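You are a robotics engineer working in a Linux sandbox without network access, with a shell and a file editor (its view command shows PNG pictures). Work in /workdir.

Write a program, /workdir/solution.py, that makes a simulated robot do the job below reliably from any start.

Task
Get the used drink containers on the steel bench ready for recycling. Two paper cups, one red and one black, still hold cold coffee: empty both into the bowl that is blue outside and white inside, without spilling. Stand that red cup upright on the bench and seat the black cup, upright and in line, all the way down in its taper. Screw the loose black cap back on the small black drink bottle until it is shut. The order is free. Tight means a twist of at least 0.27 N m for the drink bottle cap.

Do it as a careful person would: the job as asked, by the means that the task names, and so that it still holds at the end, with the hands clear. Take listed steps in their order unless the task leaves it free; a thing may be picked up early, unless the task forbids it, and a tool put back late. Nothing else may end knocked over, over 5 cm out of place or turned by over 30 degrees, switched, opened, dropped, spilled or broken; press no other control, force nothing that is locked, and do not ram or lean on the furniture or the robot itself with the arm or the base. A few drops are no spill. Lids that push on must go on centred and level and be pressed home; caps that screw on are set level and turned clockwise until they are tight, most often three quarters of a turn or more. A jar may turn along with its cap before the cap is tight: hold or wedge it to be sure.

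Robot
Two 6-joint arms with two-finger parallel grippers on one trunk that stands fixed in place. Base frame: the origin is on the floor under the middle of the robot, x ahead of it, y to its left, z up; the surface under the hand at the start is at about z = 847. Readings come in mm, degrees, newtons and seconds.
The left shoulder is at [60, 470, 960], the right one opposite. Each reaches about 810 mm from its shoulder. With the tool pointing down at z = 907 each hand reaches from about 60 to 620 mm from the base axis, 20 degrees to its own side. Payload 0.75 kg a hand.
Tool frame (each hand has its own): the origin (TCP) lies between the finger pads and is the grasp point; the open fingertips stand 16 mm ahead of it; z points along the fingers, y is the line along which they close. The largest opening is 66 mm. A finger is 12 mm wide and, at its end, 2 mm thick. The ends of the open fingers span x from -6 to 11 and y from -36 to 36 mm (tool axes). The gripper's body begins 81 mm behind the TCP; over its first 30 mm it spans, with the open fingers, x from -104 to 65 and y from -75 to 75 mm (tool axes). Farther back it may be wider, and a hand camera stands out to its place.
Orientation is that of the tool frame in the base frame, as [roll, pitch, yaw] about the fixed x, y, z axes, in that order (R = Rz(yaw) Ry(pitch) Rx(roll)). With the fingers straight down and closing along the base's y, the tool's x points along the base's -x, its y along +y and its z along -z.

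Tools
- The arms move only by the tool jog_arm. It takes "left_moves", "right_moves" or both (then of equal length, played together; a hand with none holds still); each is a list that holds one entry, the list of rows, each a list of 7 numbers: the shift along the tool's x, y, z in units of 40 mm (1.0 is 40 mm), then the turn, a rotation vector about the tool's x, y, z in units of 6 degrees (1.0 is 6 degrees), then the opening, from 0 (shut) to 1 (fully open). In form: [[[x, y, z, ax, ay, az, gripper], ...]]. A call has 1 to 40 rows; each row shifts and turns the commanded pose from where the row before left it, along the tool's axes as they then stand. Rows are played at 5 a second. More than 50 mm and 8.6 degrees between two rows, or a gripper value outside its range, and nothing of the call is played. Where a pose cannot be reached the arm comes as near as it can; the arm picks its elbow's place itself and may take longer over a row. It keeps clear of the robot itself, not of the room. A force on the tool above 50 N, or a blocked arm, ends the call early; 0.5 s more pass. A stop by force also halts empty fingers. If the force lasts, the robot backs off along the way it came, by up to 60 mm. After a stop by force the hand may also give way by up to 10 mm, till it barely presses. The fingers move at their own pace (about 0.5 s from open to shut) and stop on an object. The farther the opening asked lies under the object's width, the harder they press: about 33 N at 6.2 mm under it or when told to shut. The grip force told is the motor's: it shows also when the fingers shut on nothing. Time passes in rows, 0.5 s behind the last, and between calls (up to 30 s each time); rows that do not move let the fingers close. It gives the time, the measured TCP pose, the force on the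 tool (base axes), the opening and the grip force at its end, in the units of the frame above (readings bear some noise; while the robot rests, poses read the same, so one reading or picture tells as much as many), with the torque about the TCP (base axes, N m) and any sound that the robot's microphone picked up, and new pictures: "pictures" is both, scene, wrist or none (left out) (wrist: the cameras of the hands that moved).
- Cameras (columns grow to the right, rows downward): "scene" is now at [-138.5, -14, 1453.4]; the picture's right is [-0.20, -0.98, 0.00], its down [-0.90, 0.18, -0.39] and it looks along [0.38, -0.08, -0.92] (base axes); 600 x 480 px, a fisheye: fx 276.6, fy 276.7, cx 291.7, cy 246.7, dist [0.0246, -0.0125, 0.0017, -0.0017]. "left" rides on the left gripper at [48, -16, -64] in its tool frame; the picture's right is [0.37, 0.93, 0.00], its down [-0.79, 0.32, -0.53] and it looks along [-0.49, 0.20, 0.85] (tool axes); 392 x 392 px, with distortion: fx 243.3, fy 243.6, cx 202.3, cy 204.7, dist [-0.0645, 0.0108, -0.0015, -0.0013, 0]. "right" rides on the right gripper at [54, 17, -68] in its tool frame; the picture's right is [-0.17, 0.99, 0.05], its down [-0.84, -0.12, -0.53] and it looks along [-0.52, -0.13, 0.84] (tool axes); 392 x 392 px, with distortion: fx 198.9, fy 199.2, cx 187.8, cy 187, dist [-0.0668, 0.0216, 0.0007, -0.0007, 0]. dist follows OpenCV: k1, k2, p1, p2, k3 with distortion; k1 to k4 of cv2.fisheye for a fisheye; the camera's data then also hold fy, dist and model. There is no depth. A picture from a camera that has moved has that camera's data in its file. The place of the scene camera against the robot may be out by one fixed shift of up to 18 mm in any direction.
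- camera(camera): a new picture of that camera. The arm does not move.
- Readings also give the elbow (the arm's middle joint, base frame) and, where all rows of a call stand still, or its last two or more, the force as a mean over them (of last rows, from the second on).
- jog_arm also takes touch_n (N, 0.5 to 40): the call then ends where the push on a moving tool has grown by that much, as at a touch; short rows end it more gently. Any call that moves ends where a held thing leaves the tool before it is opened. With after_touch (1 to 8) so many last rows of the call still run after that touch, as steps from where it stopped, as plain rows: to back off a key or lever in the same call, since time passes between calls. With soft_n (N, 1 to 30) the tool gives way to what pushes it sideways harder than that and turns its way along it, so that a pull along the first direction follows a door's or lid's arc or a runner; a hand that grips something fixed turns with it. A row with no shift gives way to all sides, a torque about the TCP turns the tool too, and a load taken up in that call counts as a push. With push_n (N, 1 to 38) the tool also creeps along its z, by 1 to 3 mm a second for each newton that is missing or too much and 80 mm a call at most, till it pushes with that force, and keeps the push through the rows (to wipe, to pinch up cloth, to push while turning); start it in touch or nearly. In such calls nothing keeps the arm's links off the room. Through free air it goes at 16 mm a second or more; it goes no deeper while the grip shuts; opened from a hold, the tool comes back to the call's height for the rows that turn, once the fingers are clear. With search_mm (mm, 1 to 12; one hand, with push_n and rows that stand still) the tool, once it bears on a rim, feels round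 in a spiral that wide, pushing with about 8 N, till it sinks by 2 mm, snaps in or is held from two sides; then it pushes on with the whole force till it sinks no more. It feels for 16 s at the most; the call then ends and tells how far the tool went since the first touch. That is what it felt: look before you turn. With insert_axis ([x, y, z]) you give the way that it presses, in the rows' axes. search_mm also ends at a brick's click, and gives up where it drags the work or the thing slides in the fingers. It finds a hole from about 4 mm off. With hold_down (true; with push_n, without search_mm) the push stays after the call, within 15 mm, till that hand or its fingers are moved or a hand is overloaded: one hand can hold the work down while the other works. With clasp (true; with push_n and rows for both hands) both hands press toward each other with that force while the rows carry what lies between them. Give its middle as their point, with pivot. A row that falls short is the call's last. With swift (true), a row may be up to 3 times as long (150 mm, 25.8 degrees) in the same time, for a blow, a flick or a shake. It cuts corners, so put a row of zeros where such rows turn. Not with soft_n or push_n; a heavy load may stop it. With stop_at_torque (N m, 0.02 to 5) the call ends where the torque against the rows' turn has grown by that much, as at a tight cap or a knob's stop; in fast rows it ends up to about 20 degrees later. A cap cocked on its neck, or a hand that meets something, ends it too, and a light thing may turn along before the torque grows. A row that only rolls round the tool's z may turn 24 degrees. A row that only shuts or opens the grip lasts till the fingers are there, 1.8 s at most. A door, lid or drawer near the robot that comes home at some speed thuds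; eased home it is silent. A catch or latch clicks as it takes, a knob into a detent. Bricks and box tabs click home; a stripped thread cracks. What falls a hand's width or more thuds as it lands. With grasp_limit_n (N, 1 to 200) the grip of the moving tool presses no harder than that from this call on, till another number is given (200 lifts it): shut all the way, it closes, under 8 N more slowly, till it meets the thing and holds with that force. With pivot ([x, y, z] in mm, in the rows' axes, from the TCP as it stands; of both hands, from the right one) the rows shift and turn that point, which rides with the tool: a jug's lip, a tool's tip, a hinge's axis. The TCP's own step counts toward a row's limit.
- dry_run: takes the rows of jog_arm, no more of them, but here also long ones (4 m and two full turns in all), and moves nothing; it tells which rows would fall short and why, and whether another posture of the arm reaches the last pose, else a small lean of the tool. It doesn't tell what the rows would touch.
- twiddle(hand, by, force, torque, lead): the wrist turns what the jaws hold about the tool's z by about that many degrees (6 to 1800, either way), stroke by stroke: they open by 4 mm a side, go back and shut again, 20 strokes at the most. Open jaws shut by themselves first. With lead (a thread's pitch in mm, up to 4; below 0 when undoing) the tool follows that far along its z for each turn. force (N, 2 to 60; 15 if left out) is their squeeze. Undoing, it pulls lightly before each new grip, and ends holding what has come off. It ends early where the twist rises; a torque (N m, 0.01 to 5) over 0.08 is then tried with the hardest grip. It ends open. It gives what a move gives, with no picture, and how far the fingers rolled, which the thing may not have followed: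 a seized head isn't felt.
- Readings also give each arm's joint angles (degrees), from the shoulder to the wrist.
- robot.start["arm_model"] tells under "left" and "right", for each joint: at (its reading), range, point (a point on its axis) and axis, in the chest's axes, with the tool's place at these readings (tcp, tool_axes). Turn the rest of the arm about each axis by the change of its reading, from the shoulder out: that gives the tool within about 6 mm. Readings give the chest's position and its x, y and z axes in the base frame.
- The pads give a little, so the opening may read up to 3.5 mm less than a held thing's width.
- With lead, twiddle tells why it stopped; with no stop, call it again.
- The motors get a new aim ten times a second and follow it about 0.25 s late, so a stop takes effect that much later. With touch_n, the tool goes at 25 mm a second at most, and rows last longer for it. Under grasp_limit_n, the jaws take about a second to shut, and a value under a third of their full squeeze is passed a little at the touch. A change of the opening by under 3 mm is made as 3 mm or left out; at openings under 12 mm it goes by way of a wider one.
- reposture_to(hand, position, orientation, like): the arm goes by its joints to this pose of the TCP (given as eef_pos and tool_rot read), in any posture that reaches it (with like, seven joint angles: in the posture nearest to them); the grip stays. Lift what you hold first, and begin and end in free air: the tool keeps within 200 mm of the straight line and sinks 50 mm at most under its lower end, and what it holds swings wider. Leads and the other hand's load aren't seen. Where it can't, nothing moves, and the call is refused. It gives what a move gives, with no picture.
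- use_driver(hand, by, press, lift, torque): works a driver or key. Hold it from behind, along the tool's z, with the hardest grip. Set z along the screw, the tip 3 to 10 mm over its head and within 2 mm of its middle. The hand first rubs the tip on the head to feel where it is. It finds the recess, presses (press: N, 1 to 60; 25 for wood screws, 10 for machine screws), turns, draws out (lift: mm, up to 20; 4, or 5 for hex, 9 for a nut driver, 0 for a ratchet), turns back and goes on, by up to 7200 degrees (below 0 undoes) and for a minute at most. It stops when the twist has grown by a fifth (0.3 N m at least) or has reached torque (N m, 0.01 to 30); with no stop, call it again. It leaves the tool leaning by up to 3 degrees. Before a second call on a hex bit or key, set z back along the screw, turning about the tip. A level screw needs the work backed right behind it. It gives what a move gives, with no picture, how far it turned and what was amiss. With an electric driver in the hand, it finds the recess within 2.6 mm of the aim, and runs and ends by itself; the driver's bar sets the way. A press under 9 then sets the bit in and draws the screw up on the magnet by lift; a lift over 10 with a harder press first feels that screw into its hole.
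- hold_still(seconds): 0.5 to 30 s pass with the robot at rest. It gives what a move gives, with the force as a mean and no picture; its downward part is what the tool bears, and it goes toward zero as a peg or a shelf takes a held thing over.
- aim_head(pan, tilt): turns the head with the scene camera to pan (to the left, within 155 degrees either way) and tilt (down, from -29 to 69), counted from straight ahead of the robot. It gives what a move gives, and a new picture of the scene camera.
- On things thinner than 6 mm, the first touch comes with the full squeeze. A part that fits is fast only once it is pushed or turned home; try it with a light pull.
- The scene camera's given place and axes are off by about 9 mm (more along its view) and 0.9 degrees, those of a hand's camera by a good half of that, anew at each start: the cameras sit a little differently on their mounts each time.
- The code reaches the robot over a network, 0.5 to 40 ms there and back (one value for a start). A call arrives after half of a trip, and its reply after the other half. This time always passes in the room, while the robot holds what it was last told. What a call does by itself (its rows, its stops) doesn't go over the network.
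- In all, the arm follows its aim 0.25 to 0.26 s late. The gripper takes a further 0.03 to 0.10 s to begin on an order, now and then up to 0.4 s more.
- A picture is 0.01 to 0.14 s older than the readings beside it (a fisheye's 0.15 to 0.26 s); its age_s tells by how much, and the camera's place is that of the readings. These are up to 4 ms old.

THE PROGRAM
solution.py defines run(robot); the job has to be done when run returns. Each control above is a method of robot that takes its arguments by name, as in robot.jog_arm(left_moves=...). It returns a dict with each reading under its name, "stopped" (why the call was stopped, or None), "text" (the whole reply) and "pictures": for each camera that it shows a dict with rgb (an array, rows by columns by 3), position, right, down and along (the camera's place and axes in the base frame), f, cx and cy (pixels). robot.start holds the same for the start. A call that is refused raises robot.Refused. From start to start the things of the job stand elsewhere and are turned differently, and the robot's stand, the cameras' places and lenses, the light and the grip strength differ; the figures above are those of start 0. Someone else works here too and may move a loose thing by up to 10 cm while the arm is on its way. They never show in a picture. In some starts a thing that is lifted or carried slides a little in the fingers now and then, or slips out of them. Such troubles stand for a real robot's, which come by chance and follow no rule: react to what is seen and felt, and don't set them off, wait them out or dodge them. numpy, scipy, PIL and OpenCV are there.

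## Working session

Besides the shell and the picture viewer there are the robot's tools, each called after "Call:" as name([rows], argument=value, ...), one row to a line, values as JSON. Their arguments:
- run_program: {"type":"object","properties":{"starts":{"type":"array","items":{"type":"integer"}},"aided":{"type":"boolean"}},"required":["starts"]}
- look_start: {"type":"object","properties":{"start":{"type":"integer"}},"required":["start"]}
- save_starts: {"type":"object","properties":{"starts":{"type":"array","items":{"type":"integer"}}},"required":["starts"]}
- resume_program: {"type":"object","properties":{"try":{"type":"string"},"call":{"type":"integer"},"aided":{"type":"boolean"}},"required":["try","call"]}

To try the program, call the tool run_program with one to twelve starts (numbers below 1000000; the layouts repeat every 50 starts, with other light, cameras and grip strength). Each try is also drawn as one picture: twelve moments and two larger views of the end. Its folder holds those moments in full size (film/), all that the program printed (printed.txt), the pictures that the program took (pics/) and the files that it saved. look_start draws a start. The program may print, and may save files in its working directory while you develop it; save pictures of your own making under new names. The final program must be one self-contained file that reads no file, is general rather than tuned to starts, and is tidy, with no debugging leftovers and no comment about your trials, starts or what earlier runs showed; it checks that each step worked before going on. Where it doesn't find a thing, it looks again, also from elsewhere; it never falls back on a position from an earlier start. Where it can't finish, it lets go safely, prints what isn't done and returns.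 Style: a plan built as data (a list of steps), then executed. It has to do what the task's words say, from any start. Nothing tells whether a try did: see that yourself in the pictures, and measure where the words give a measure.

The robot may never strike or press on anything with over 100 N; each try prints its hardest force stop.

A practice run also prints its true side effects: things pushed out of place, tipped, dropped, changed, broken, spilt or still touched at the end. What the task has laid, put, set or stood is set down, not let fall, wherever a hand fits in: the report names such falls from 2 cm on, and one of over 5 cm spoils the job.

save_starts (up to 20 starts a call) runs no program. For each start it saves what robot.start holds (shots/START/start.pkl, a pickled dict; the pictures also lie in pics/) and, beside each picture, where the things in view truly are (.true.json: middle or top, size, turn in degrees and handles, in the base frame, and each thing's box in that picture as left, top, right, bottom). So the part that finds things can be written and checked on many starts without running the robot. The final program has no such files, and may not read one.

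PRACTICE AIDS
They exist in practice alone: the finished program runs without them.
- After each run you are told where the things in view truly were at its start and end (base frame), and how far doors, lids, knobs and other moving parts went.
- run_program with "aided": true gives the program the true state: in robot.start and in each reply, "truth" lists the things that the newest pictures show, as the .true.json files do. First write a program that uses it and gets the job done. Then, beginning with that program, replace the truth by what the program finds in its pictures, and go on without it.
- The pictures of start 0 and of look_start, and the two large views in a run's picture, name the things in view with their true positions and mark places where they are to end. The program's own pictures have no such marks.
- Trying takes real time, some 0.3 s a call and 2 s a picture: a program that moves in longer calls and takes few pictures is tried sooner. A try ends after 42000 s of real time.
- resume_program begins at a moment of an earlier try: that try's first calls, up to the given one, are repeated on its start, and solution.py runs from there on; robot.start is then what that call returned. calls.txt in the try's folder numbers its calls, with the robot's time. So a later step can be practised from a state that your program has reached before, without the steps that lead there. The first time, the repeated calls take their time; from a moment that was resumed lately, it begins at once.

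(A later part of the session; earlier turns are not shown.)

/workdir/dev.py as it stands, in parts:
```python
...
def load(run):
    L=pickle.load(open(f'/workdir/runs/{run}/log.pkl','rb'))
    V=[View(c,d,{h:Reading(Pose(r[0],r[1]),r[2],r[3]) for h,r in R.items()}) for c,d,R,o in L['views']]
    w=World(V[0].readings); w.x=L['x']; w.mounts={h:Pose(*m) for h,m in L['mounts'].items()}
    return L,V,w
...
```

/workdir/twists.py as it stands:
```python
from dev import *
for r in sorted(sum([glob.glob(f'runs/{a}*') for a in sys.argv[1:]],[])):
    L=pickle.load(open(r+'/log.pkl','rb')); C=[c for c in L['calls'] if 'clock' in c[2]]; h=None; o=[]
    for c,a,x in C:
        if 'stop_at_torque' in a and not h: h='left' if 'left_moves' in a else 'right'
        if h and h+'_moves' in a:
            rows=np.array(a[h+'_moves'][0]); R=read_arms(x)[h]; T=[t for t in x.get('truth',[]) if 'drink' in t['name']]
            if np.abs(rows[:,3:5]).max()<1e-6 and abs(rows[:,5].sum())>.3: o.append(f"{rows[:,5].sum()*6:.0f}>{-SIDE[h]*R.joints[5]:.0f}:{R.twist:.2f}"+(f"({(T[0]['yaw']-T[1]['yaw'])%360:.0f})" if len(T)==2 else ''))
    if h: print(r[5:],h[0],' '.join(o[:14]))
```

Call:
run_program(starts=[160,161,209,257,184,135,133,165,166,167,180,177], aided=true)

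```text
start 160: the program ran to its end; ended at 469 s after 312 calls; force stops 0; side effects: none; picture: runs/054_start160/film.png
truly, at the start (base frame, mm): used paper cup middle [308.0, -139.0, 872.0], turned -11.0 degrees; used bowl middle [556.0, -20.0, 876.0], turned -110.0 degrees; steel bench top top [658.0, 370.0, 842.0], turned -94.0 degrees; used paper cup middle [415.0, -19.0, 872.0], turned -2.0 degrees; empty drink bottle middle [588.0, -178.0, 923.0], turned -98.0 degrees; drink bottle cap middle [383.0, -207.0, 848.0], turned -60.0 degrees
truly, at the end (base frame, mm): used paper cup middle [424.0, -140.0, 872.0], turned -22.0 degrees; used bowl middle [556.0, -20.0, 876.0], turned -110.0 degrees; steel bench top top [658.0, 370.0, 842.0], turned -94.0 degrees; used paper cup middle [424.0, -140.0, 899.0], turned 94.0 degrees; empty drink bottle middle [602.0, -189.0, 923.0], turned -118.0 degrees; drink bottle cap middle [602.0, -189.0, 1002.0], turned -61.0 degrees
truly, parts that move: steel bench drawer slides from 0 (shut) to 605 (open) mm: 0 at the start, 0 to 0 on the way, 0 at the end
All steps are done.

start 161: the program ran to its end; ended at 479 s after 304 calls; force stops 0; side effects: none; picture: runs/054_start161/film.png
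truly, at the start (base frame, mm): used paper cup middle [515.0, 90.0, 882.0], turned 68.0 degrees; used bowl middle [535.0, 267.0, 887.0], turned 169.0 degrees; steel bench top top [617.0, 669.0, 853.0], turned -85.0 degrees; used paper cup middle [369.0, 197.0, 882.0], turned 166.0 degrees; empty drink bottle middle [542.0, -8.0, 934.0], turned 54.0 degrees; drink bottle cap middle [434.0, 49.0, 859.0], turned -137.0 degrees
truly, at the end (base frame, mm): used paper cup middle [521.0, 117.0, 882.0], turned 79.0 degrees; used bowl middle [535.0, 267.0, 887.0], turned 169.0 degrees; steel bench top top [617.0, 669.0, 853.0], turned -85.0 degrees; used paper cup middle [521.0, 117.0, 910.0], turned 153.0 degrees; empty drink bottle middle [550.0, -8.0, 934.0], turned 25.0 degrees; used fork middle [523.0, 469.0, 864.0], turned -83.0 degrees; used teaspoon middle [615.0, 498.0, 860.0], turned -80.0 degrees
truly, parts that move: steel bench drawer slides from 0 (shut) to 605 (open) mm: 0 at the start, 0 to 0 on the way, 0 at the end
All steps are done.

start 209: the program ran to its end; ended at 506 s after 318 calls; force stops 0; side effects: none; picture: runs/054_start209/film.png
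truly, at the start (base frame, mm): used paper cup middle [437.0, 59.0, 889.0], turned 104.0 degrees; used bowl middle [661.0, 136.0, 894.0], turned 160.0 degrees; steel bench top top [721.0, 501.0, 860.0], turned -87.0 degrees; used paper cup middle [426.0, 167.0, 889.0], turned -59.0 degrees; empty drink bottle middle [723.0, -173.0, 941.0], turned -76.0 degrees; drink bottle cap middle [515.0, -112.0, 866.0], turned -36.0 degrees
truly, at the end (base frame, mm): used paper cup middle [544.0, 40.0, 889.0], turned 79.0 degrees; used bowl middle [661.0, 136.0, 894.0], turned 160.0 degrees; steel bench top top [721.0, 501.0, 860.0], turned -87.0 degrees; used paper cup middle [544.0, 40.0, 916.0], turned -103.0 degrees; empty drink bottle middle [676.0, -185.0, 941.0], turned -152.0 degrees
truly, parts that move: steel bench drawer slides from 0 (shut) to 605 (open) mm: 0 at the start, 0 to 0 on the way, 0 at the end; dryer start button slides from 0 (shut) to 4 (open) mm: -0 at the start, -0 to -0 on the way, -0 at the end
All steps are done.

start 257: the program ran to its end; ended at 533 s after 355 calls; force stops 0; side effects: none; picture: runs/054_start257/film.png
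truly, at the start (base frame, mm): used paper cup middle [411.0, -1.0, 881.0], turned -54.0 degrees; used bowl middle [592.0, -1.0, 885.0], turned -85.0 degrees; steel bench top top [730.0, 446.0, 851.0], turned -95.0 degrees; used paper cup middle [373.0, 134.0, 881.0], turned 51.0 degrees; empty drink bottle middle [592.0, -137.0, 932.0], turned -99.0 degrees; drink bottle cap middle [437.0, -108.0, 857.0], turned -67.0 degrees
truly, at the end (base frame, mm): used paper cup middle [373.0, 27.0, 881.0], turned -31.0 degrees; used bowl middle [592.0, -1.0, 885.0], turned -85.0 degrees; steel bench top top [730.0, 446.0, 851.0], turned -95.0 degrees; used paper cup middle [373.0, 27.0, 908.0], turned 48.0 degrees; empty drink bottle middle [603.0, -150.0, 932.0], turned 133.0 degrees
truly, parts that move: steel bench drawer slides from 0 (shut) to 605 (open) mm: 0 at the start, 0 to 0 on the way, 0 at the end
All steps are done.

start 184: the program ran to its end; ended at 517 s after 347 calls; force stops 0; side effects: none; picture: runs/054_start184/film.png
truly, at the start (base frame, mm): used paper cup middle [370.0, -149.0, 873.0], turned 147.0 degrees; used bowl middle [552.0, 81.0, 878.0], turned 102.0 degrees; steel bench top top [616.0, 450.0, 844.0], turned -84.0 degrees; used paper cup middle [375.0, 157.0, 873.0], turned -6.0 degrees; empty drink bottle middle [540.0, -210.0, 925.0], turned -45.0 degrees; drink bottle cap middle [443.0, -167.0, 850.0], turned -103.0 degrees; used fork middle [526.0, 285.0, 854.0], turned -97.0 degrees
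truly, at the end (base frame, mm): used paper cup middle [368.0, 28.0, 873.0], turned -158.0 degrees; used bowl middle [552.0, 81.0, 878.0], turned 102.0 degrees; steel bench top top [616.0, 450.0, 844.0], turned -84.0 degrees; used paper cup middle [368.0, 28.0, 900.0], turned 100.0 degrees; empty drink bottle middle [550.0, -226.0, 925.0], turned 122.0 degrees; drink bottle cap middle [550.0, -226.0, 1003.0], turned 180.0 degrees; used fork middle [526.0, 285.0, 854.0], turned -97.0 degrees
truly, parts that move: steel bench drawer slides from 0 (shut) to 605 (open) mm: 0 at the start, 0 to 0 on the way, 0 at the end
All steps are done.

start 135: the program ran to its end; ended at 508 s after 317 calls; force stops 0; side effects: none; picture: runs/054_start135/film.png
truly, at the start (base frame, mm): used paper cup middle [284.0, 48.0, 877.0], turned -81.0 degrees; used bowl middle [442.0, -62.0, 882.0], turned -67.0 degrees; steel bench top top [620.0, 395.0, 848.0], turned -92.0 degrees; used paper cup middle [376.0, 280.0, 877.0], turned 179.0 degrees; empty drink bottle middle [568.0, -153.0, 929.0], turned -87.0 degrees; drink bottle cap middle [356.0, -178.0, 854.0], turned -127.0 degrees; used fork middle [520.0, 327.0, 859.0], turned -115.0 degrees
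truly, at the end (base frame, mm): used paper cup middle [283.0, 48.0, 877.0], turned -83.0 degrees; used bowl middle [442.0, -62.0, 882.0], turned -67.0 degrees; steel bench top top [620.0, 395.0, 848.0], turned -92.0 degrees; used paper cup middle [283.0, 48.0, 905.0], turned 28.0 degrees; empty drink bottle middle [557.0, -149.0, 929.0], turned 144.0 degrees; used fork middle [520.0, 327.0, 859.0], turned -115.0 degrees; drink bottle cap middle [557.0, -149.0, 1007.0], turned -137.0 degrees
truly, parts that move: steel bench drawer slides from 0 (shut) to 605 (open) mm: 0 at the start, 0 to 0 on the way, 0 at the end; dryer start button slides from 0 (shut) to 4 (open) mm: -0 at the start, -0 to -0 on the way, -0 at the end
All steps are done.

start 133: the program ran to its end; ended at 496 s after 315 calls; force stops 0; side effects: none; picture: runs/054_start133/film.png
truly, at the start (base frame, mm): used paper cup middle [365.0, -13.0, 886.0], turned -137.0 degrees; used bowl middle [547.0, 105.0, 891.0], turned 64.0 degrees; steel bench top top [625.0, 435.0, 857.0], turned -86.0 degrees; used paper cup middle [339.0, 213.0, 886.0], turned 137.0 degrees; empty drink bottle middle [510.0, -189.0, 938.0], turned 79.0 degrees; drink bottle cap middle [410.0, -173.0, 863.0], turned -50.0 degrees
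truly, at the end (base frame, mm): used paper cup middle [342.0, 5.0, 886.0], turned 125.0 degrees; used bowl middle [547.0, 105.0, 891.0], turned 64.0 degrees; steel bench top top [625.0, 435.0, 857.0], turned -86.0 degrees; used paper cup middle [342.0, 5.0, 913.0], turned 128.0 degrees; empty drink bottle middle [528.0, -196.0, 938.0], turned -82.0 degrees; drink bottle cap middle [528.0, -196.0, 1016.0], turned -100.0 degrees; used fork middle [534.0, 362.0, 867.0], turned -70.0 degrees; used teaspoon middle [602.0, 367.0, 864.0], turned -71.0 degrees
truly, parts that move: steel bench drawer slides from 0 (shut) to 605 (open) mm: 0 at the start, 0 to 0 on the way, 0 at the end
All steps are done.

start 165: the program ran to its end; ended at 439 s after 265 calls; force stops 0; side effects: none; picture: runs/054_start165/film.png
truly, at the start (base frame, mm): used paper cup middle [362.0, -140.0, 887.0], turned -159.0 degrees; used bowl middle [514.0, 55.0, 892.0], turned 99.0 degrees; steel bench top top [727.0, 402.0, 858.0], turned -96.0 degrees; used paper cup middle [355.0, 72.0, 887.0], turned 63.0 degrees; empty drink bottle middle [521.0, -251.0, 939.0], turned -59.0 degrees; drink bottle cap middle [437.0, -159.0, 864.0], turned -70.0 degrees
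truly, at the end (base frame, mm): used paper cup middle [419.0, 128.0, 887.0], turned 157.0 degrees; used bowl middle [514.0, 55.0, 892.0], turned 99.0 degrees; steel bench top top [727.0, 402.0, 858.0], turned -96.0 degrees; used paper cup middle [419.0, 128.0, 915.0], turned 52.0 degrees; empty drink bottle middle [524.0, -272.0, 939.0], turned -81.0 degrees; drink bottle cap middle [524.0, -272.0, 1017.0], turned -43.0 degrees
truly, parts that move: steel bench drawer slides from 0 (shut) to 605 (open) mm: 0 at the start, 0 to 0 on the way, 0 at the end
All steps are done.

start 166: the program ran to its end; ended at 491 s after 300 calls; force stops 0; side effects: none; picture: runs/054_start166/film.png
truly, at the start (base frame, mm): used paper cup middle [417.0, -89.0, 874.0], turned -69.0 degrees; used bowl middle [553.0, 11.0, 879.0], turned 22.0 degrees; steel bench top top [639.0, 407.0, 845.0], turned -89.0 degrees; used paper cup middle [387.0, 253.0, 874.0], turned 152.0 degrees; empty drink bottle middle [615.0, -150.0, 926.0], turned 68.0 degrees; drink bottle cap middle [413.0, -183.0, 851.0], turned -115.0 degrees
truly, at the end (base frame, mm): used paper cup middle [353.0, 22.0, 874.0], turned 31.0 degrees; used bowl middle [553.0, 11.0, 879.0], turned 22.0 degrees; steel bench top top [639.0, 407.0, 845.0], turned -89.0 degrees; used paper cup middle [353.0, 22.0, 901.0], turned 143.0 degrees; empty drink bottle middle [610.0, -158.0, 926.0], turned -81.0 degrees; used fork middle [531.0, 306.0, 856.0], turned -53.0 degrees
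truly, parts that move: steel bench drawer slides from 0 (shut) to 605 (open) mm: 0 at the start, 0 to 0 on the way, 0 at the end; pump bottle of dish soap pump slides from 0 (shut) to 13 (open) mm: -0 at the start, -0 to -0 on the way, -0 at the end
All steps are done.

start 167: the program ran to its end; ended at 526 s after 326 calls; force stops 0; side effects: none; picture: runs/054_start167/film.png
truly, at the start (base frame, mm): used paper cup middle [282.0, -101.0, 885.0], turned -12.0 degrees; used bowl middle [512.0, 30.0, 889.0], turned -85.0 degrees; steel bench top top [634.0, 399.0, 855.0], turned -95.0 degrees; used paper cup middle [332.0, 12.0, 885.0], turned 0.0 degrees; empty drink bottle middle [490.0, -264.0, 936.0], turned 90.0 degrees; drink bottle cap middle [343.0, -178.0, 861.0], turned -123.0 degrees; used fork middle [487.0, 254.0, 866.0], turned -130.0 degrees
truly, at the end (base frame, mm): used paper cup middle [377.0, 84.0, 885.0], turned -81.0 degrees; used bowl middle [512.0, 30.0, 889.0], turned -85.0 degrees; steel bench top top [634.0, 399.0, 855.0], turned -95.0 degrees; used paper cup middle [377.0, 84.0, 912.0], turned -3.0 degrees; empty drink bottle middle [480.0, -267.0, 936.0], turned -114.0 degrees; drink bottle cap middle [480.0, -267.0, 1015.0], turned 133.0 degrees; used fork middle [487.0, 254.0, 866.0], turned -130.0 degrees
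truly, parts that move: steel bench drawer slides from 0 (shut) to 605 (open) mm: 0 at the start, 0 to 0 on the way, 0 at the end; dryer start button slides from 0 (shut) to 4 (open) mm: -0 at the start, -0 to -0 on the way, -0 at the end
All steps are done.

start 180: the program ran to its end; ended at 513 s after 305 calls; force stops 0; side effects: none; picture: runs/054_start180/film.png
truly, at the start (base frame, mm): used paper cup middle [377.0, 59.0, 881.0], turned 110.0 degrees; used bowl middle [505.0, 46.0, 886.0], turned 160.0 degrees; steel bench top top [630.0, 439.0, 852.0], turned -90.0 degrees; used paper cup middle [360.0, 213.0, 881.0], turned 168.0 degrees; empty drink bottle middle [536.0, -213.0, 933.0], turned 174.0 degrees; drink bottle cap middle [379.0, -160.0, 858.0], turned -58.0 degrees; used fork middle [505.0, 370.0, 862.0], turned -112.0 degrees
truly, at the end (base frame, mm): used paper cup middle [355.0, 69.0, 881.0], turned 108.0 degrees; used bowl middle [505.0, 46.0, 886.0], turned 160.0 degrees; steel bench top top [630.0, 439.0, 852.0], turned -90.0 degrees; used paper cup middle [355.0, 69.0, 908.0], turned -79.0 degrees; empty drink bottle middle [530.0, -206.0, 933.0], turned -124.0 degrees; used fork middle [505.0, 370.0, 862.0], turned -112.0 degrees; drink bottle cap middle [530.0, -206.0, 1011.0], turned 127.0 degrees
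truly, parts that move: steel bench drawer slides from 0 (shut) to 605 (open) mm: 0 at the start, 0 to 0 on the way, 0 at the end
All steps are done.

start 177: the program ran to its end; ended at 442 s after 267 calls; force stops 0; side effects: none; picture: runs/054_start177/film.png
truly, at the start (base frame, mm): used paper cup middle [321.0, 31.0, 875.0], turned -158.0 degrees; used bowl middle [476.0, 28.0, 880.0], turned -7.0 degrees; steel bench top top [635.0, 426.0, 846.0], turned -90.0 degrees; used paper cup middle [340.0, 132.0, 875.0], turned -178.0 degrees; empty drink bottle middle [452.0, -119.0, 927.0], turned 166.0 degrees; drink bottle cap middle [385.0, -168.0, 852.0], turned -129.0 degrees; used fork middle [461.0, 322.0, 857.0], turned -123.0 degrees; used teaspoon middle [548.0, 274.0, 853.0], turned -111.0 degrees
truly, at the end (base frame, mm): used paper cup middle [322.0, 28.0, 875.0], turned -157.0 degrees; used bowl middle [476.0, 28.0, 880.0], turned -7.0 degrees; steel bench top top [635.0, 426.0, 846.0], turned -90.0 degrees; used paper cup middle [322.0, 28.0, 902.0], turned -78.0 degrees; empty drink bottle middle [324.0, -74.0, 927.0], turned 54.0 degrees; used fork middle [461.0, 322.0, 857.0], turned -123.0 degrees; drink bottle cap middle [324.0, -74.0, 1005.0], turned -3.0 degrees; used teaspoon middle [548.0, 274.0, 853.0], turned -111.0 degrees
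truly, parts that move: steel bench drawer slides from 0 (shut) to 605 (open) mm: 0 at the start, 0 to 0 on the way, 0 at the end
All steps are done.
```

View /workdir/runs/054_start177/film.png

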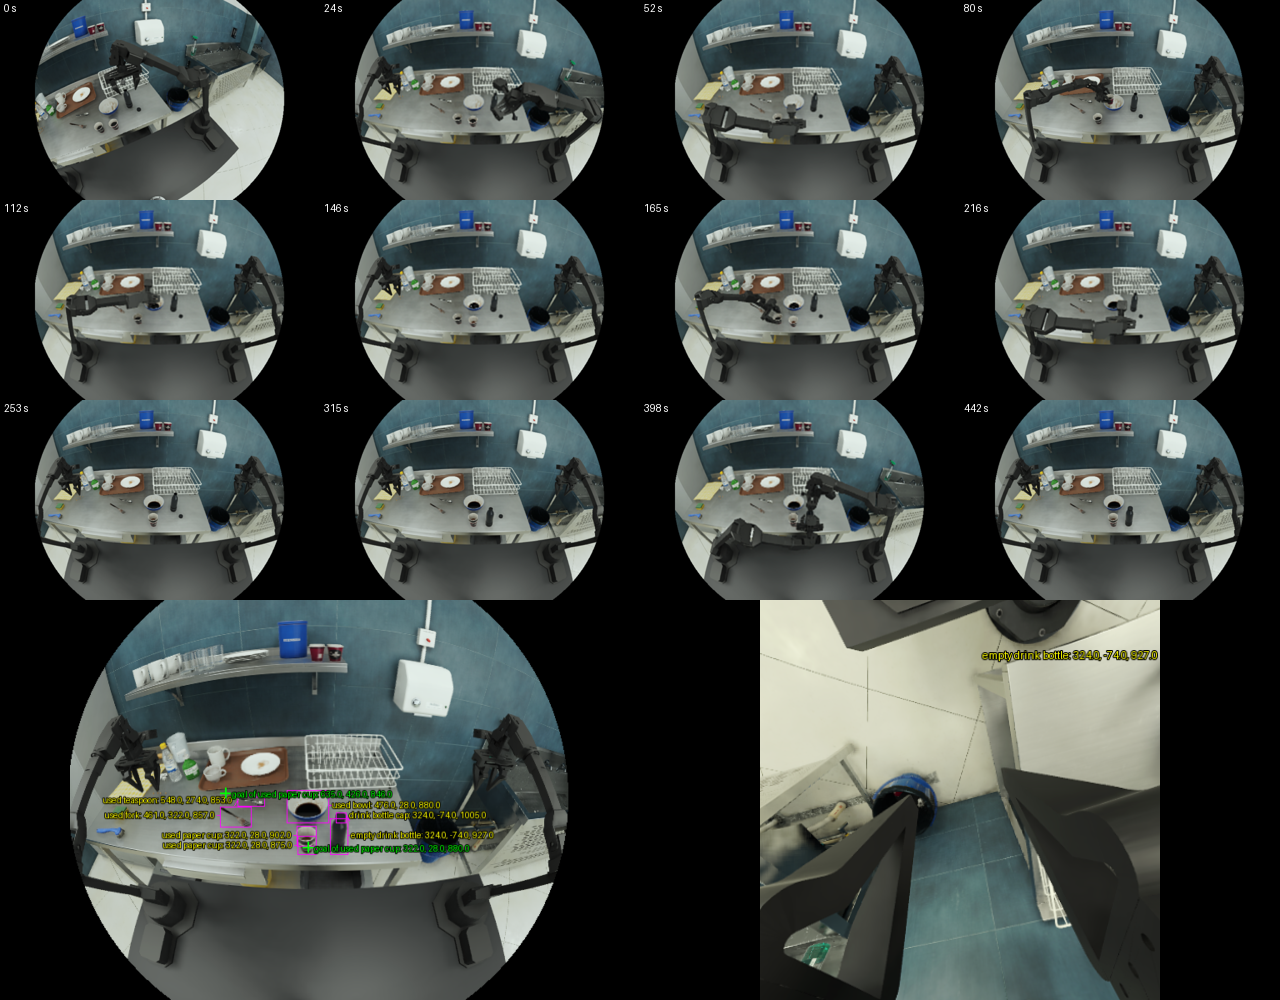

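```bash
cd /workdir && cp -r src src_054 && python3 twists.py 054 | cut -c1-200; grep -c Trouble runs/054_*/out.txt; cat start0/pics/000_scene.json | head -c 1500; echo; ls shots/0 shots/0/pics; cat shots/0/pics/*scene*.true.json | head -c 3000; grep -n "CUP\b\|CUP =" src/b_vision.py | head
```

```text
054_start133 r 158>154:0.07(166) -310>-154:-0.05(166) 275>71:-0.06(1) 2>72:0.18(1) 2>74:0.25(3) 2>76:0.29(5) 2>78:0.28(7) 2>80:0.32(9) 2>81:0.36(11) 2>83:0.37(13) 2>86:0.33(15) 2>87:0.42(17) 2>89:0.48
054_start135 r 155>154:0.10(73) -309>-154:-0.02(73) 275>59:-0.08(281) 2>59:0.23(282) 2>60:0.34(282) 2>62:0.46(282)
054_start160 r 156>154:0.03(77) -310>-155:-0.03(77) 275>60:-0.07(287) 2>61:0.19(288) 2>63:0.27(290) 2>65:0.27(292) 2>66:0.28(294) 2>68:0.34(296) 2>70:0.33(298) 2>72:0.34(300) 2>74:0.34(302) 2>76:0.33(
054_start161 l 155>155:0.09(272) -310>-154:-0.04(272) 275>66:-0.11(130) 2>67:0.22(130) 2>69:0.25(132) 2>71:0.26(134) 2>73:0.26(136) 2>75:0.25(138) 2>77:0.27(140) 2>78:0.34(141) 2>80:0.40(141) 2>82:0.4
054_start165 r 159>155:0.04(101) -310>-154:-0.09(101) 275>72:-0.09(322) 2>73:0.29(322) 2>74:0.48(323)
054_start166 r 157>155:-0.00(188) -310>-154:-0.05(188) 275>64:-0.05(29) 2>65:0.09(29) 2>67:0.07(31) 2>68:0.10(33) 2>70:0.36(34) 2>71:0.52(35)
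054_start167 r 155>155:0.06(266) -310>-154:-0.02(266) 275>120:0.15(113) -275>-154:-0.02(113) 275>-144:-0.17(109) 2>-143:0.14(109) 2>-141:0.18(111) 2>-140:0.21(113) 2>-138:0.40(113) 2>-136:0.37(114) 2>
054_start177 r 157>154:0.03(209) -310>-155:0.01(209) 275>64:-0.11(57) 2>65:0.26(57) 2>66:0.53(58)
054_start180 r 153>154:0.04(178) -310>-154:-0.04(177) 275>120:0.06(4) -276>-155:-0.04(4) 275>-43:-0.05(106) 2>-42:0.10(107) 2>-40:0.26(109) 2>-39:0.62(110)
054_start184 r 155>154:0.04(84) -309>-155:-0.01(85) 275>120:0.08(302) -275>-154:-0.02(302) 275>-150:-0.15(298) 2>-150:0.14(298) 2>-148:0.16(300) 2>-146:0.21(302) 2>-145:0.40(303) 2>-143:0.42(304)
054_start209 l 152>154:0.06(59) -310>-154:-0.03(59) 275>119:0.08(326) -275>-155:-0.02(326) 275>-151:-0.10(321) 2>-151:0.10(320) 2>-149:0.12(322) 2>-147:0.12(324) 2>-145:0.22(326) 2>-144:0.42(327) 2>-1
054_start257 r 156>154:0.06(11) -310>-155:-0.02(10) 275>119:0.04(280) -275>-155:-0.04(281) 275>-105:-0.18(328) 2>-105:0.20(329) 2>-103:0.20(331) 2>-101:0.17(332) 2>-100:0.21(334) 2>-97:0.21(337) 2>-95
runs/054_start133/out.txt:0
runs/054_start135/out.txt:0
runs/054_start160/out.txt:0
runs/054_start161/out.txt:0
runs/054_start165/out.txt:0
runs/054_start166/out.txt:0
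runs/054_start167/out.txt:0
runs/054_start177/out.txt:0
runs/054_start180/out.txt:0
runs/054_start184/out.txt:0
runs/054_start209/out.txt:0
runs/054_start257/out.txt:0
{"position": [-138.5, -14.0, 1453.4], "right": [-0.2001, -0.9798, 0.0], "down": [-0.9031, 0.1845, -0.3878], "along": [0.38, -0.0776, -0.9217], "f": 276.6, "cx": 291.7, "cy": 246.7, "fy": 276.7, "dist": [0.0246, -0.0125, 0.0017, -0.0017], "model": "fisheye", "age_s": 0.224}
shots/0:
pics
start.pkl

shots/0/pics:
000_left.json
000_left.png
000_left.true.json
000_right.json
000_right.png
000_right.true.json
000_scene.json
000_scene.png
000_scene.true.json
{"time_s": 0.0, "things": [{"name": "used paper cup", "centre": [308.0, -20.0, 877.0], "size": [57.0, 54.0, 58.0], "yaw": 144.0, "tilt": 0, "foot_top_z": [847.0, 906.0], "box": [238, 158, 264, 187]}, {"name": "used bowl", "centre": [492.0, 151.0, 881.0], "size": [150.0, 148.0, 68.0], "yaw": 179.0, "tilt": 0, "foot_top_z": [847.0, 915.0], "box": [158, 111, 211, 157]}, {"name": "steel bench top", "top": [619.0, 475.0, 847.0], "size": [1590.0, 736.0], "yaw": -89.0}, {"name": "used paper cup", "centre": [339.0, 201.0, 877.0], "size": [57.0, 54.0, 58.0], "yaw": -5.0, "tilt": 0, "foot_top_z": [847.0, 906.0], "box": [155, 166, 182, 196]}, {"name": "empty drink bottle", "centre": [569.0, -38.0, 928.0], "size": [50.0, 50.0, 162.0], "yaw": -125.0, "tilt": 0, "foot_top_z": [847.0, 1009.0], "box": [233, 72, 258, 122]}, {"name": "drink bottle cap", "centre": [399.0, -126.0, 853.0], "size": [31.0, 30.0, 12.0], "yaw": -89.0, "tilt": 0, "foot_top_z": [847.0, 859.0], "box": [280, 142, 292, 153]}, {"name": "used fork", "centre": [538.0, 405.0, 858.0], "size": [195.0, 25.0, 22.0], "yaw": -83.0, "tilt": 0, "foot_top_z": [847.0, 869.0], "handles": [[534.0, 432.0, 854.0]], "box":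 [96, 140, 144, 168]}]}
```

View /workdir/start0/pics/000_scene.png

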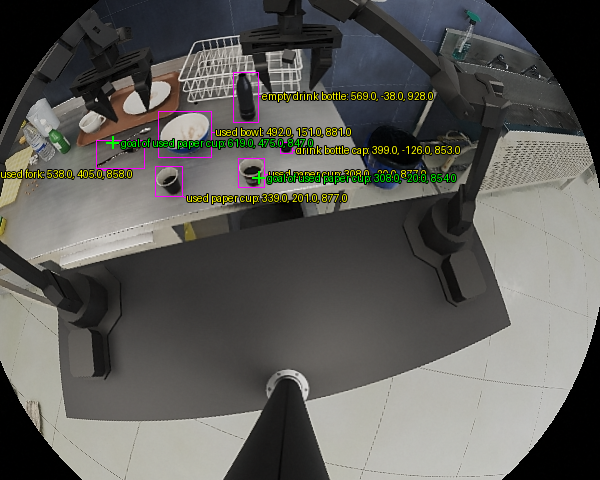

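```bash
cd /workdir && ls start0 start0/pics runs/054_start177 runs/054_start177/film; grep -rl "goal" shots/0 start0 runs/054_start177 2>/dev/null | head; python3 - <<'EOF'
import pickle
L = pickle.load(open('runs/054_start177/log.pkl','rb'))
C=[c for c in L['calls'] if c[2].get('truth')]
for t in C[-1][2]['truth']: print(t)
for t in C[0][2]['truth']: print(t)
EOF
cat exp_nest.py | head -60; grep -n "^CUP\|^BOTTLE\|^STACK\|^CAP\|^BOWL\|NESTED\|^SHAPES" src/*.py
```

```text
runs/054_start177:
calls.txt
film
film.png
log.pkl
out.txt
pics
printed.txt
solution.py

runs/054_start177/film:
00_0s.png
01_24s.png
02_52s.png
03_80s.png
04_112s.png
05_146s.png
06_165s.png
07_216s.png
08_253s.png
09_315s.png
10_398s.png
11_442s.png

start0:
pics

start0/pics:
000_left.json
000_left.png
000_right.json
000_right.png
000_scene.json
000_scene.png
runs/054_start177/solution.py
runs/054_start177/log.pkl
{'name': 'used paper cup', 'centre': [322.0, 28.0, 875.0], 'size': [57.0, 54.0, 58.0], 'yaw': -157.0, 'tilt': 0, 'foot_top_z': [846.0, 904.0]}
{'name': 'used bowl', 'centre': [476.0, 28.0, 880.0], 'size': [150.0, 148.0, 68.0], 'yaw': -7.0, 'tilt': 0, 'foot_top_z': [846.0, 914.0]}
{'name': 'steel bench top', 'top': [635.0, 426.0, 846.0], 'size': [1590.0, 736.0], 'yaw': -90.0}
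{'name': 'used paper cup', 'centre': [322.0, 28.0, 902.0], 'size': [57.0, 54.0, 58.0], 'yaw': -78.0, 'tilt': 0, 'foot_top_z': [873.0, 932.0]}
{'name': 'empty drink bottle', 'centre': [324.0, -74.0, 927.0], 'size': [50.0, 50.0, 162.0], 'yaw': 54.0, 'tilt': 0, 'foot_top_z': [846.0, 1008.0]}
{'name': 'used fork', 'centre': [461.0, 322.0, 857.0], 'size': [195.0, 25.0, 22.0], 'yaw': -123.0, 'tilt': 0, 'foot_top_z': [846.0, 868.0], 'handles': [[476.0, 345.0, 853.0]]}
{'name': 'drink bottle cap', 'centre': [324.0, -74.0, 1005.0], 'size': [31.0, 30.0, 12.0], 'yaw': -3.0, 'tilt': 0, 'foot_top_z': [999.0, 1011.0]}
{'name': 'used teaspoon', 'centre': [548.0, 274.0, 853.0], 'size': [140.0, 29.0, 14.0], 'yaw': -111.0, 'tilt': 0, 'foot_top_z': [846.0, 860.0], 'handles': [[555.0, 292.0, 853.0]]}
{'name': 'used paper cup', 'centre': [321.0, 31.0, 875.0], 'size': [57.0, 54.0, 58.0], 'yaw': -158.0, 'tilt': 0, 'foot_top_z': [846.0, 904.0]}
{'name': 'used bowl', 'centre': [476.0, 28.0, 880.0], 'size': [150.0, 148.0, 68.0], 'yaw': -7.0, 'tilt': 0, 'foot_top_z': [846.0, 914.0]}
{'name': 'steel bench top', 'top': [635.0, 426.0, 846.0], 'size': [1590.0, 736.0], 'yaw': -90.0}
{'name': 'used paper cup', 'centre': [340.0, 132.0, 875.0], 'size': [57.0, 54.0, 58.0], 'yaw': -178.0, 'tilt': 0, 'foot_top_z': [846.0, 904.0]}
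{'name': 'empty drink bottle', 'centre': [452.0, -119.0, 927.0], 'size': [50.0, 50.0, 162.0], 'yaw': 166.0, 'tilt': 0, 'foot_top_z': [846.0, 1008.0]}
{'name': 'used fork', 'centre': [461.0, 322.0, 857.0], 'size': [195.0, 25.0, 22.0], 'yaw': -123.0, 'tilt': 0, 'foot_top_z': [846.0, 868.0], 'handles': [[476.0, 345.0, 853.0]]}
{'name': 'drink bottle cap', 'centre': [385.0, -168.0, 852.0], 'size': [31.0, 30.0, 12.0], 'yaw': -129.0, 'tilt': 0, 'foot_top_z': [846.0, 858.0]}
{'name': 'used teaspoon', 'centre': [548.0, 274.0, 853.0], 'size': [140.0, 29.0, 14.0], 'yaw': -111.0, 'tilt': 0, 'foot_top_z': [846.0, 860.0], 'handles': [[555.0, 292.0, 853.0]]}

def _drop(rig):
    rig.world.shapes["red cup"] = CUP_STACK; rig.world.loosen("red cup", 3.0); let_go(rig, "left")
PLAN = [Step("drop", _drop, after=()), Step("press", press_cup_home, after=()), Step("check", inspect, after=())]
src/a_geom.py:240:CUP = Shape(((19.0, 0), (28.1, 56.1)), channel=GREEN, light_inside=True, steepest_view=66, gives=THIN_WALLED)
src/a_geom.py:241:BOWL = Shape(((29, 0), (47, 16), (62, 35), (70.8, 52), (73.5, 67.6)),
src/a_geom.py:243:BOTTLE = Shape(((20.5, 0), (23.5, 5), (23.4, 50), (21.9, 100), (22.6, 117), (18.3, 135), (11.3, 150), (10.9, 162)),
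src/a_geom.py:245:CAP = Shape(((14.8, 0), (15.0, 11.5)), channel=GREEN, light_inside=False, steepest_view=90, mirrored_under=24)
src/a_geom.py:247:SEATED_CAP, NESTED_CUP = 155.0, 27.0
src/a_geom.py:248:CAPPED_BOTTLE = replace(BOTTLE, profile=BOTTLE.profile[:-1] + ((14.8, 153.5), (15.0, 165)))
src/a_geom.py:249:CUP_STACK = replace(CUP, profile=((19.0, 0), (27.0, 49), (25.6, 67), (CUP.radius, CUP.height + NESTED_CUP)),
src/a_geom.py:251:SHAPES = {"bowl": BOWL, "bottle": BOTTLE, "red cup": CUP, "black cup": CUP, "cap": CAP}
src/c_world.py:243:        spacings = NESTED_CUP + np.arange(-6, 20, 2)
src/f_skills.py:26:CUP_GRIPS = [grip_at(44, pitch, (0, 0, -3)) for pitch in (35, 45)]
src/g_cups.py:7:PRESSING_GRIPS = [grip_at(NESTED_CUP + 56, pitch, (0, 0, 0)) for pitch in (35, 45)]
src/g_cups.py:114:                    for height in (CUP.height + 14, max(CUP.height + 8 - fingertips, NESTED_CUP)))
src/g_cups.py:205:    if spacing > NESTED_CUP + 4:
src/h_bottle.py:8:CAP_AXIS = X * 2.5
```

```bash
cd /workdir && python3 - <<'EOF'
from PIL import Image
ims=[]
for s in (177,133,135):
    im=Image.open(f'runs/054_start{s}/film.png'); print(im.size)
    ims.append(im.crop((80,760,540,900)).resize((1380,420),Image.LANCZOS))
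o=Image.new('RGB',(1380,1260))
for i,m in enumerate(ims): o.paste(m,(0,420*i))
o.save('tmp/a.png')
EOF
```

```text
(1280, 1000)
(1280, 1000)
(1280, 1000)
```

View /workdir/tmp/a.png

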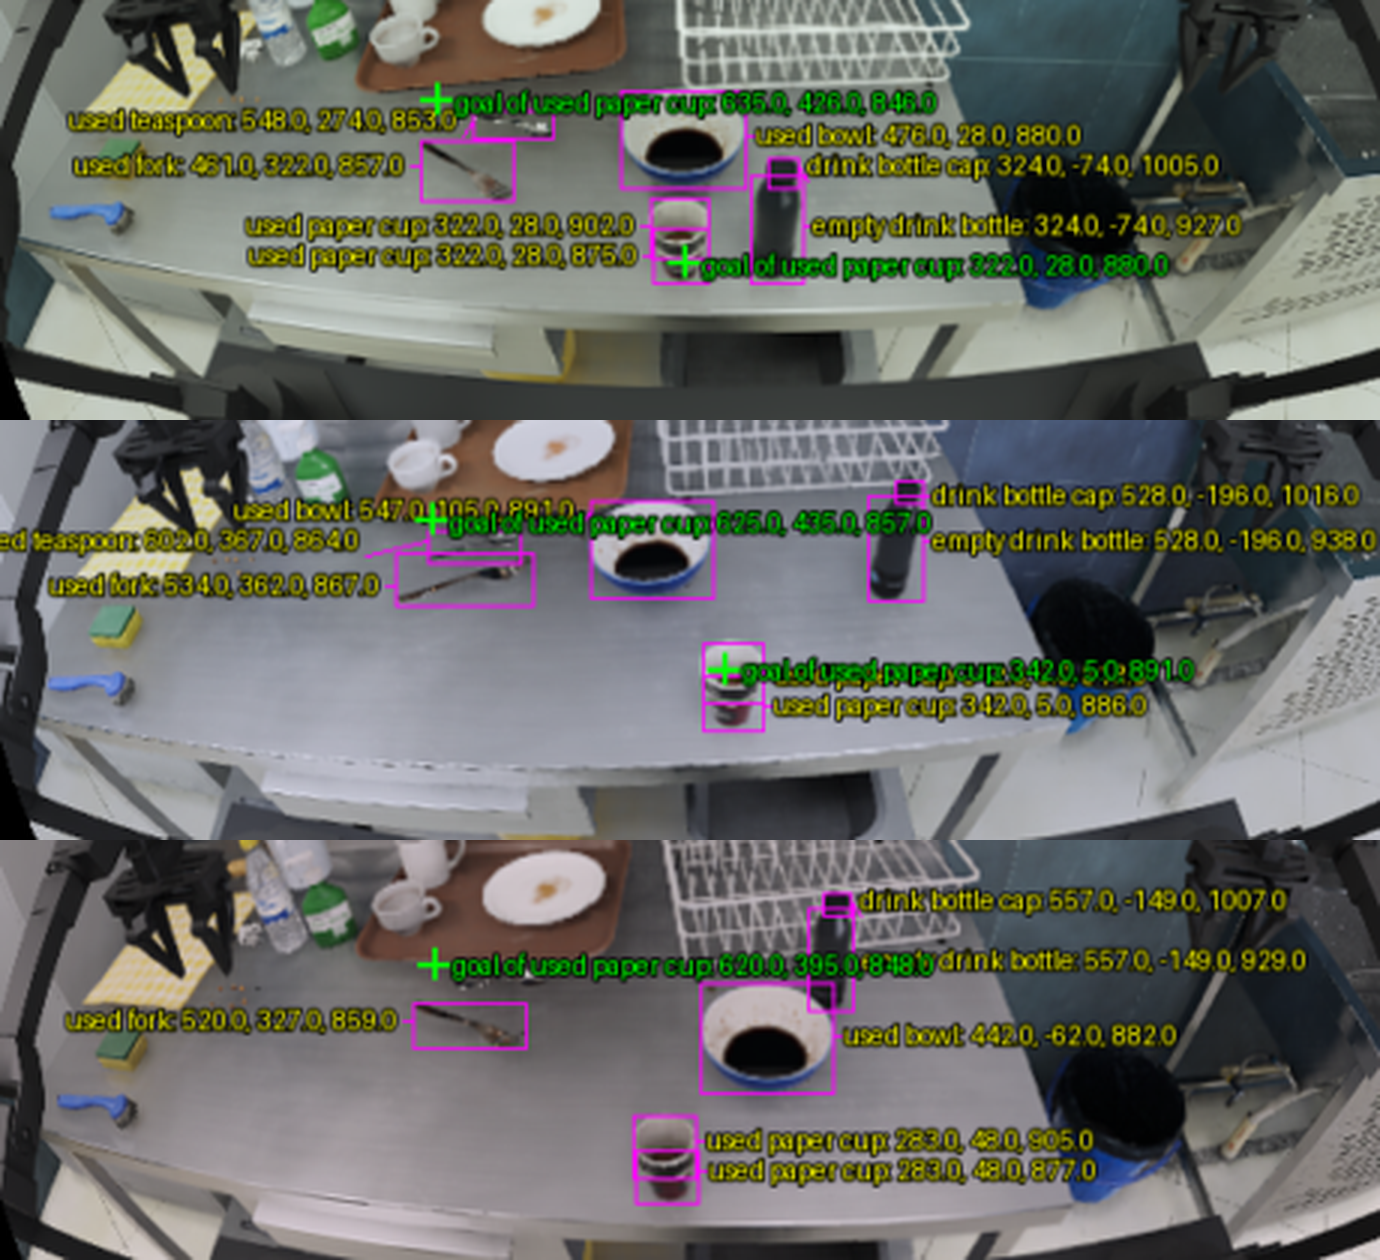

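```bash
cd /workdir; python3 twists.py 054 | sed -E 's/ (-?[0-9]{3})>[^ ]*//g; s/2>-?[0-9]+://g' | cut -c1-330
```

```text
054_start133 r 0.18(1) 0.25(3) 0.29(5) 0.28(7) 0.32(9) 0.36(11) 0.37(13) 0.33(15) 0.42(17) 0.48(18)
054_start135 r 0.23(282) 0.34(282) 0.46(282)
054_start160 r 0.19(288) 0.27(290) 0.27(292) 0.28(294) 0.34(296) 0.33(298) 0.34(300) 0.34(302) 0.33(304) 0.53(305)
054_start161 l 0.22(130) 0.25(132) 0.26(134) 0.26(136) 0.25(138) 0.27(140) 0.34(141) 0.40(141) 0.43(141)
054_start165 r 0.29(322) 0.48(323)
054_start166 r 0.09(29) 0.07(31) 0.10(33) 0.36(34) 0.52(35)
054_start167 r 0.14(109) 0.18(111) 0.21(113) 0.40(113) 0.37(114) 0.45(114)
054_start177 r 0.26(57) 0.53(58)
054_start180 r 0.10(107) 0.26(109) 0.62(110)
054_start184 r 0.14(298) 0.16(300) 0.21(302) 0.40(303) 0.42(304)
054_start209 l 0.10(320) 0.12(322) 0.12(324) 0.22(326) 0.42(327) 0.49(327)
054_start257 r 0.20(329) 0.20(331) 0.17(332) 0.21(334) 0.21(337) 0.26(339) 0.22(340) 0.53(341)
```

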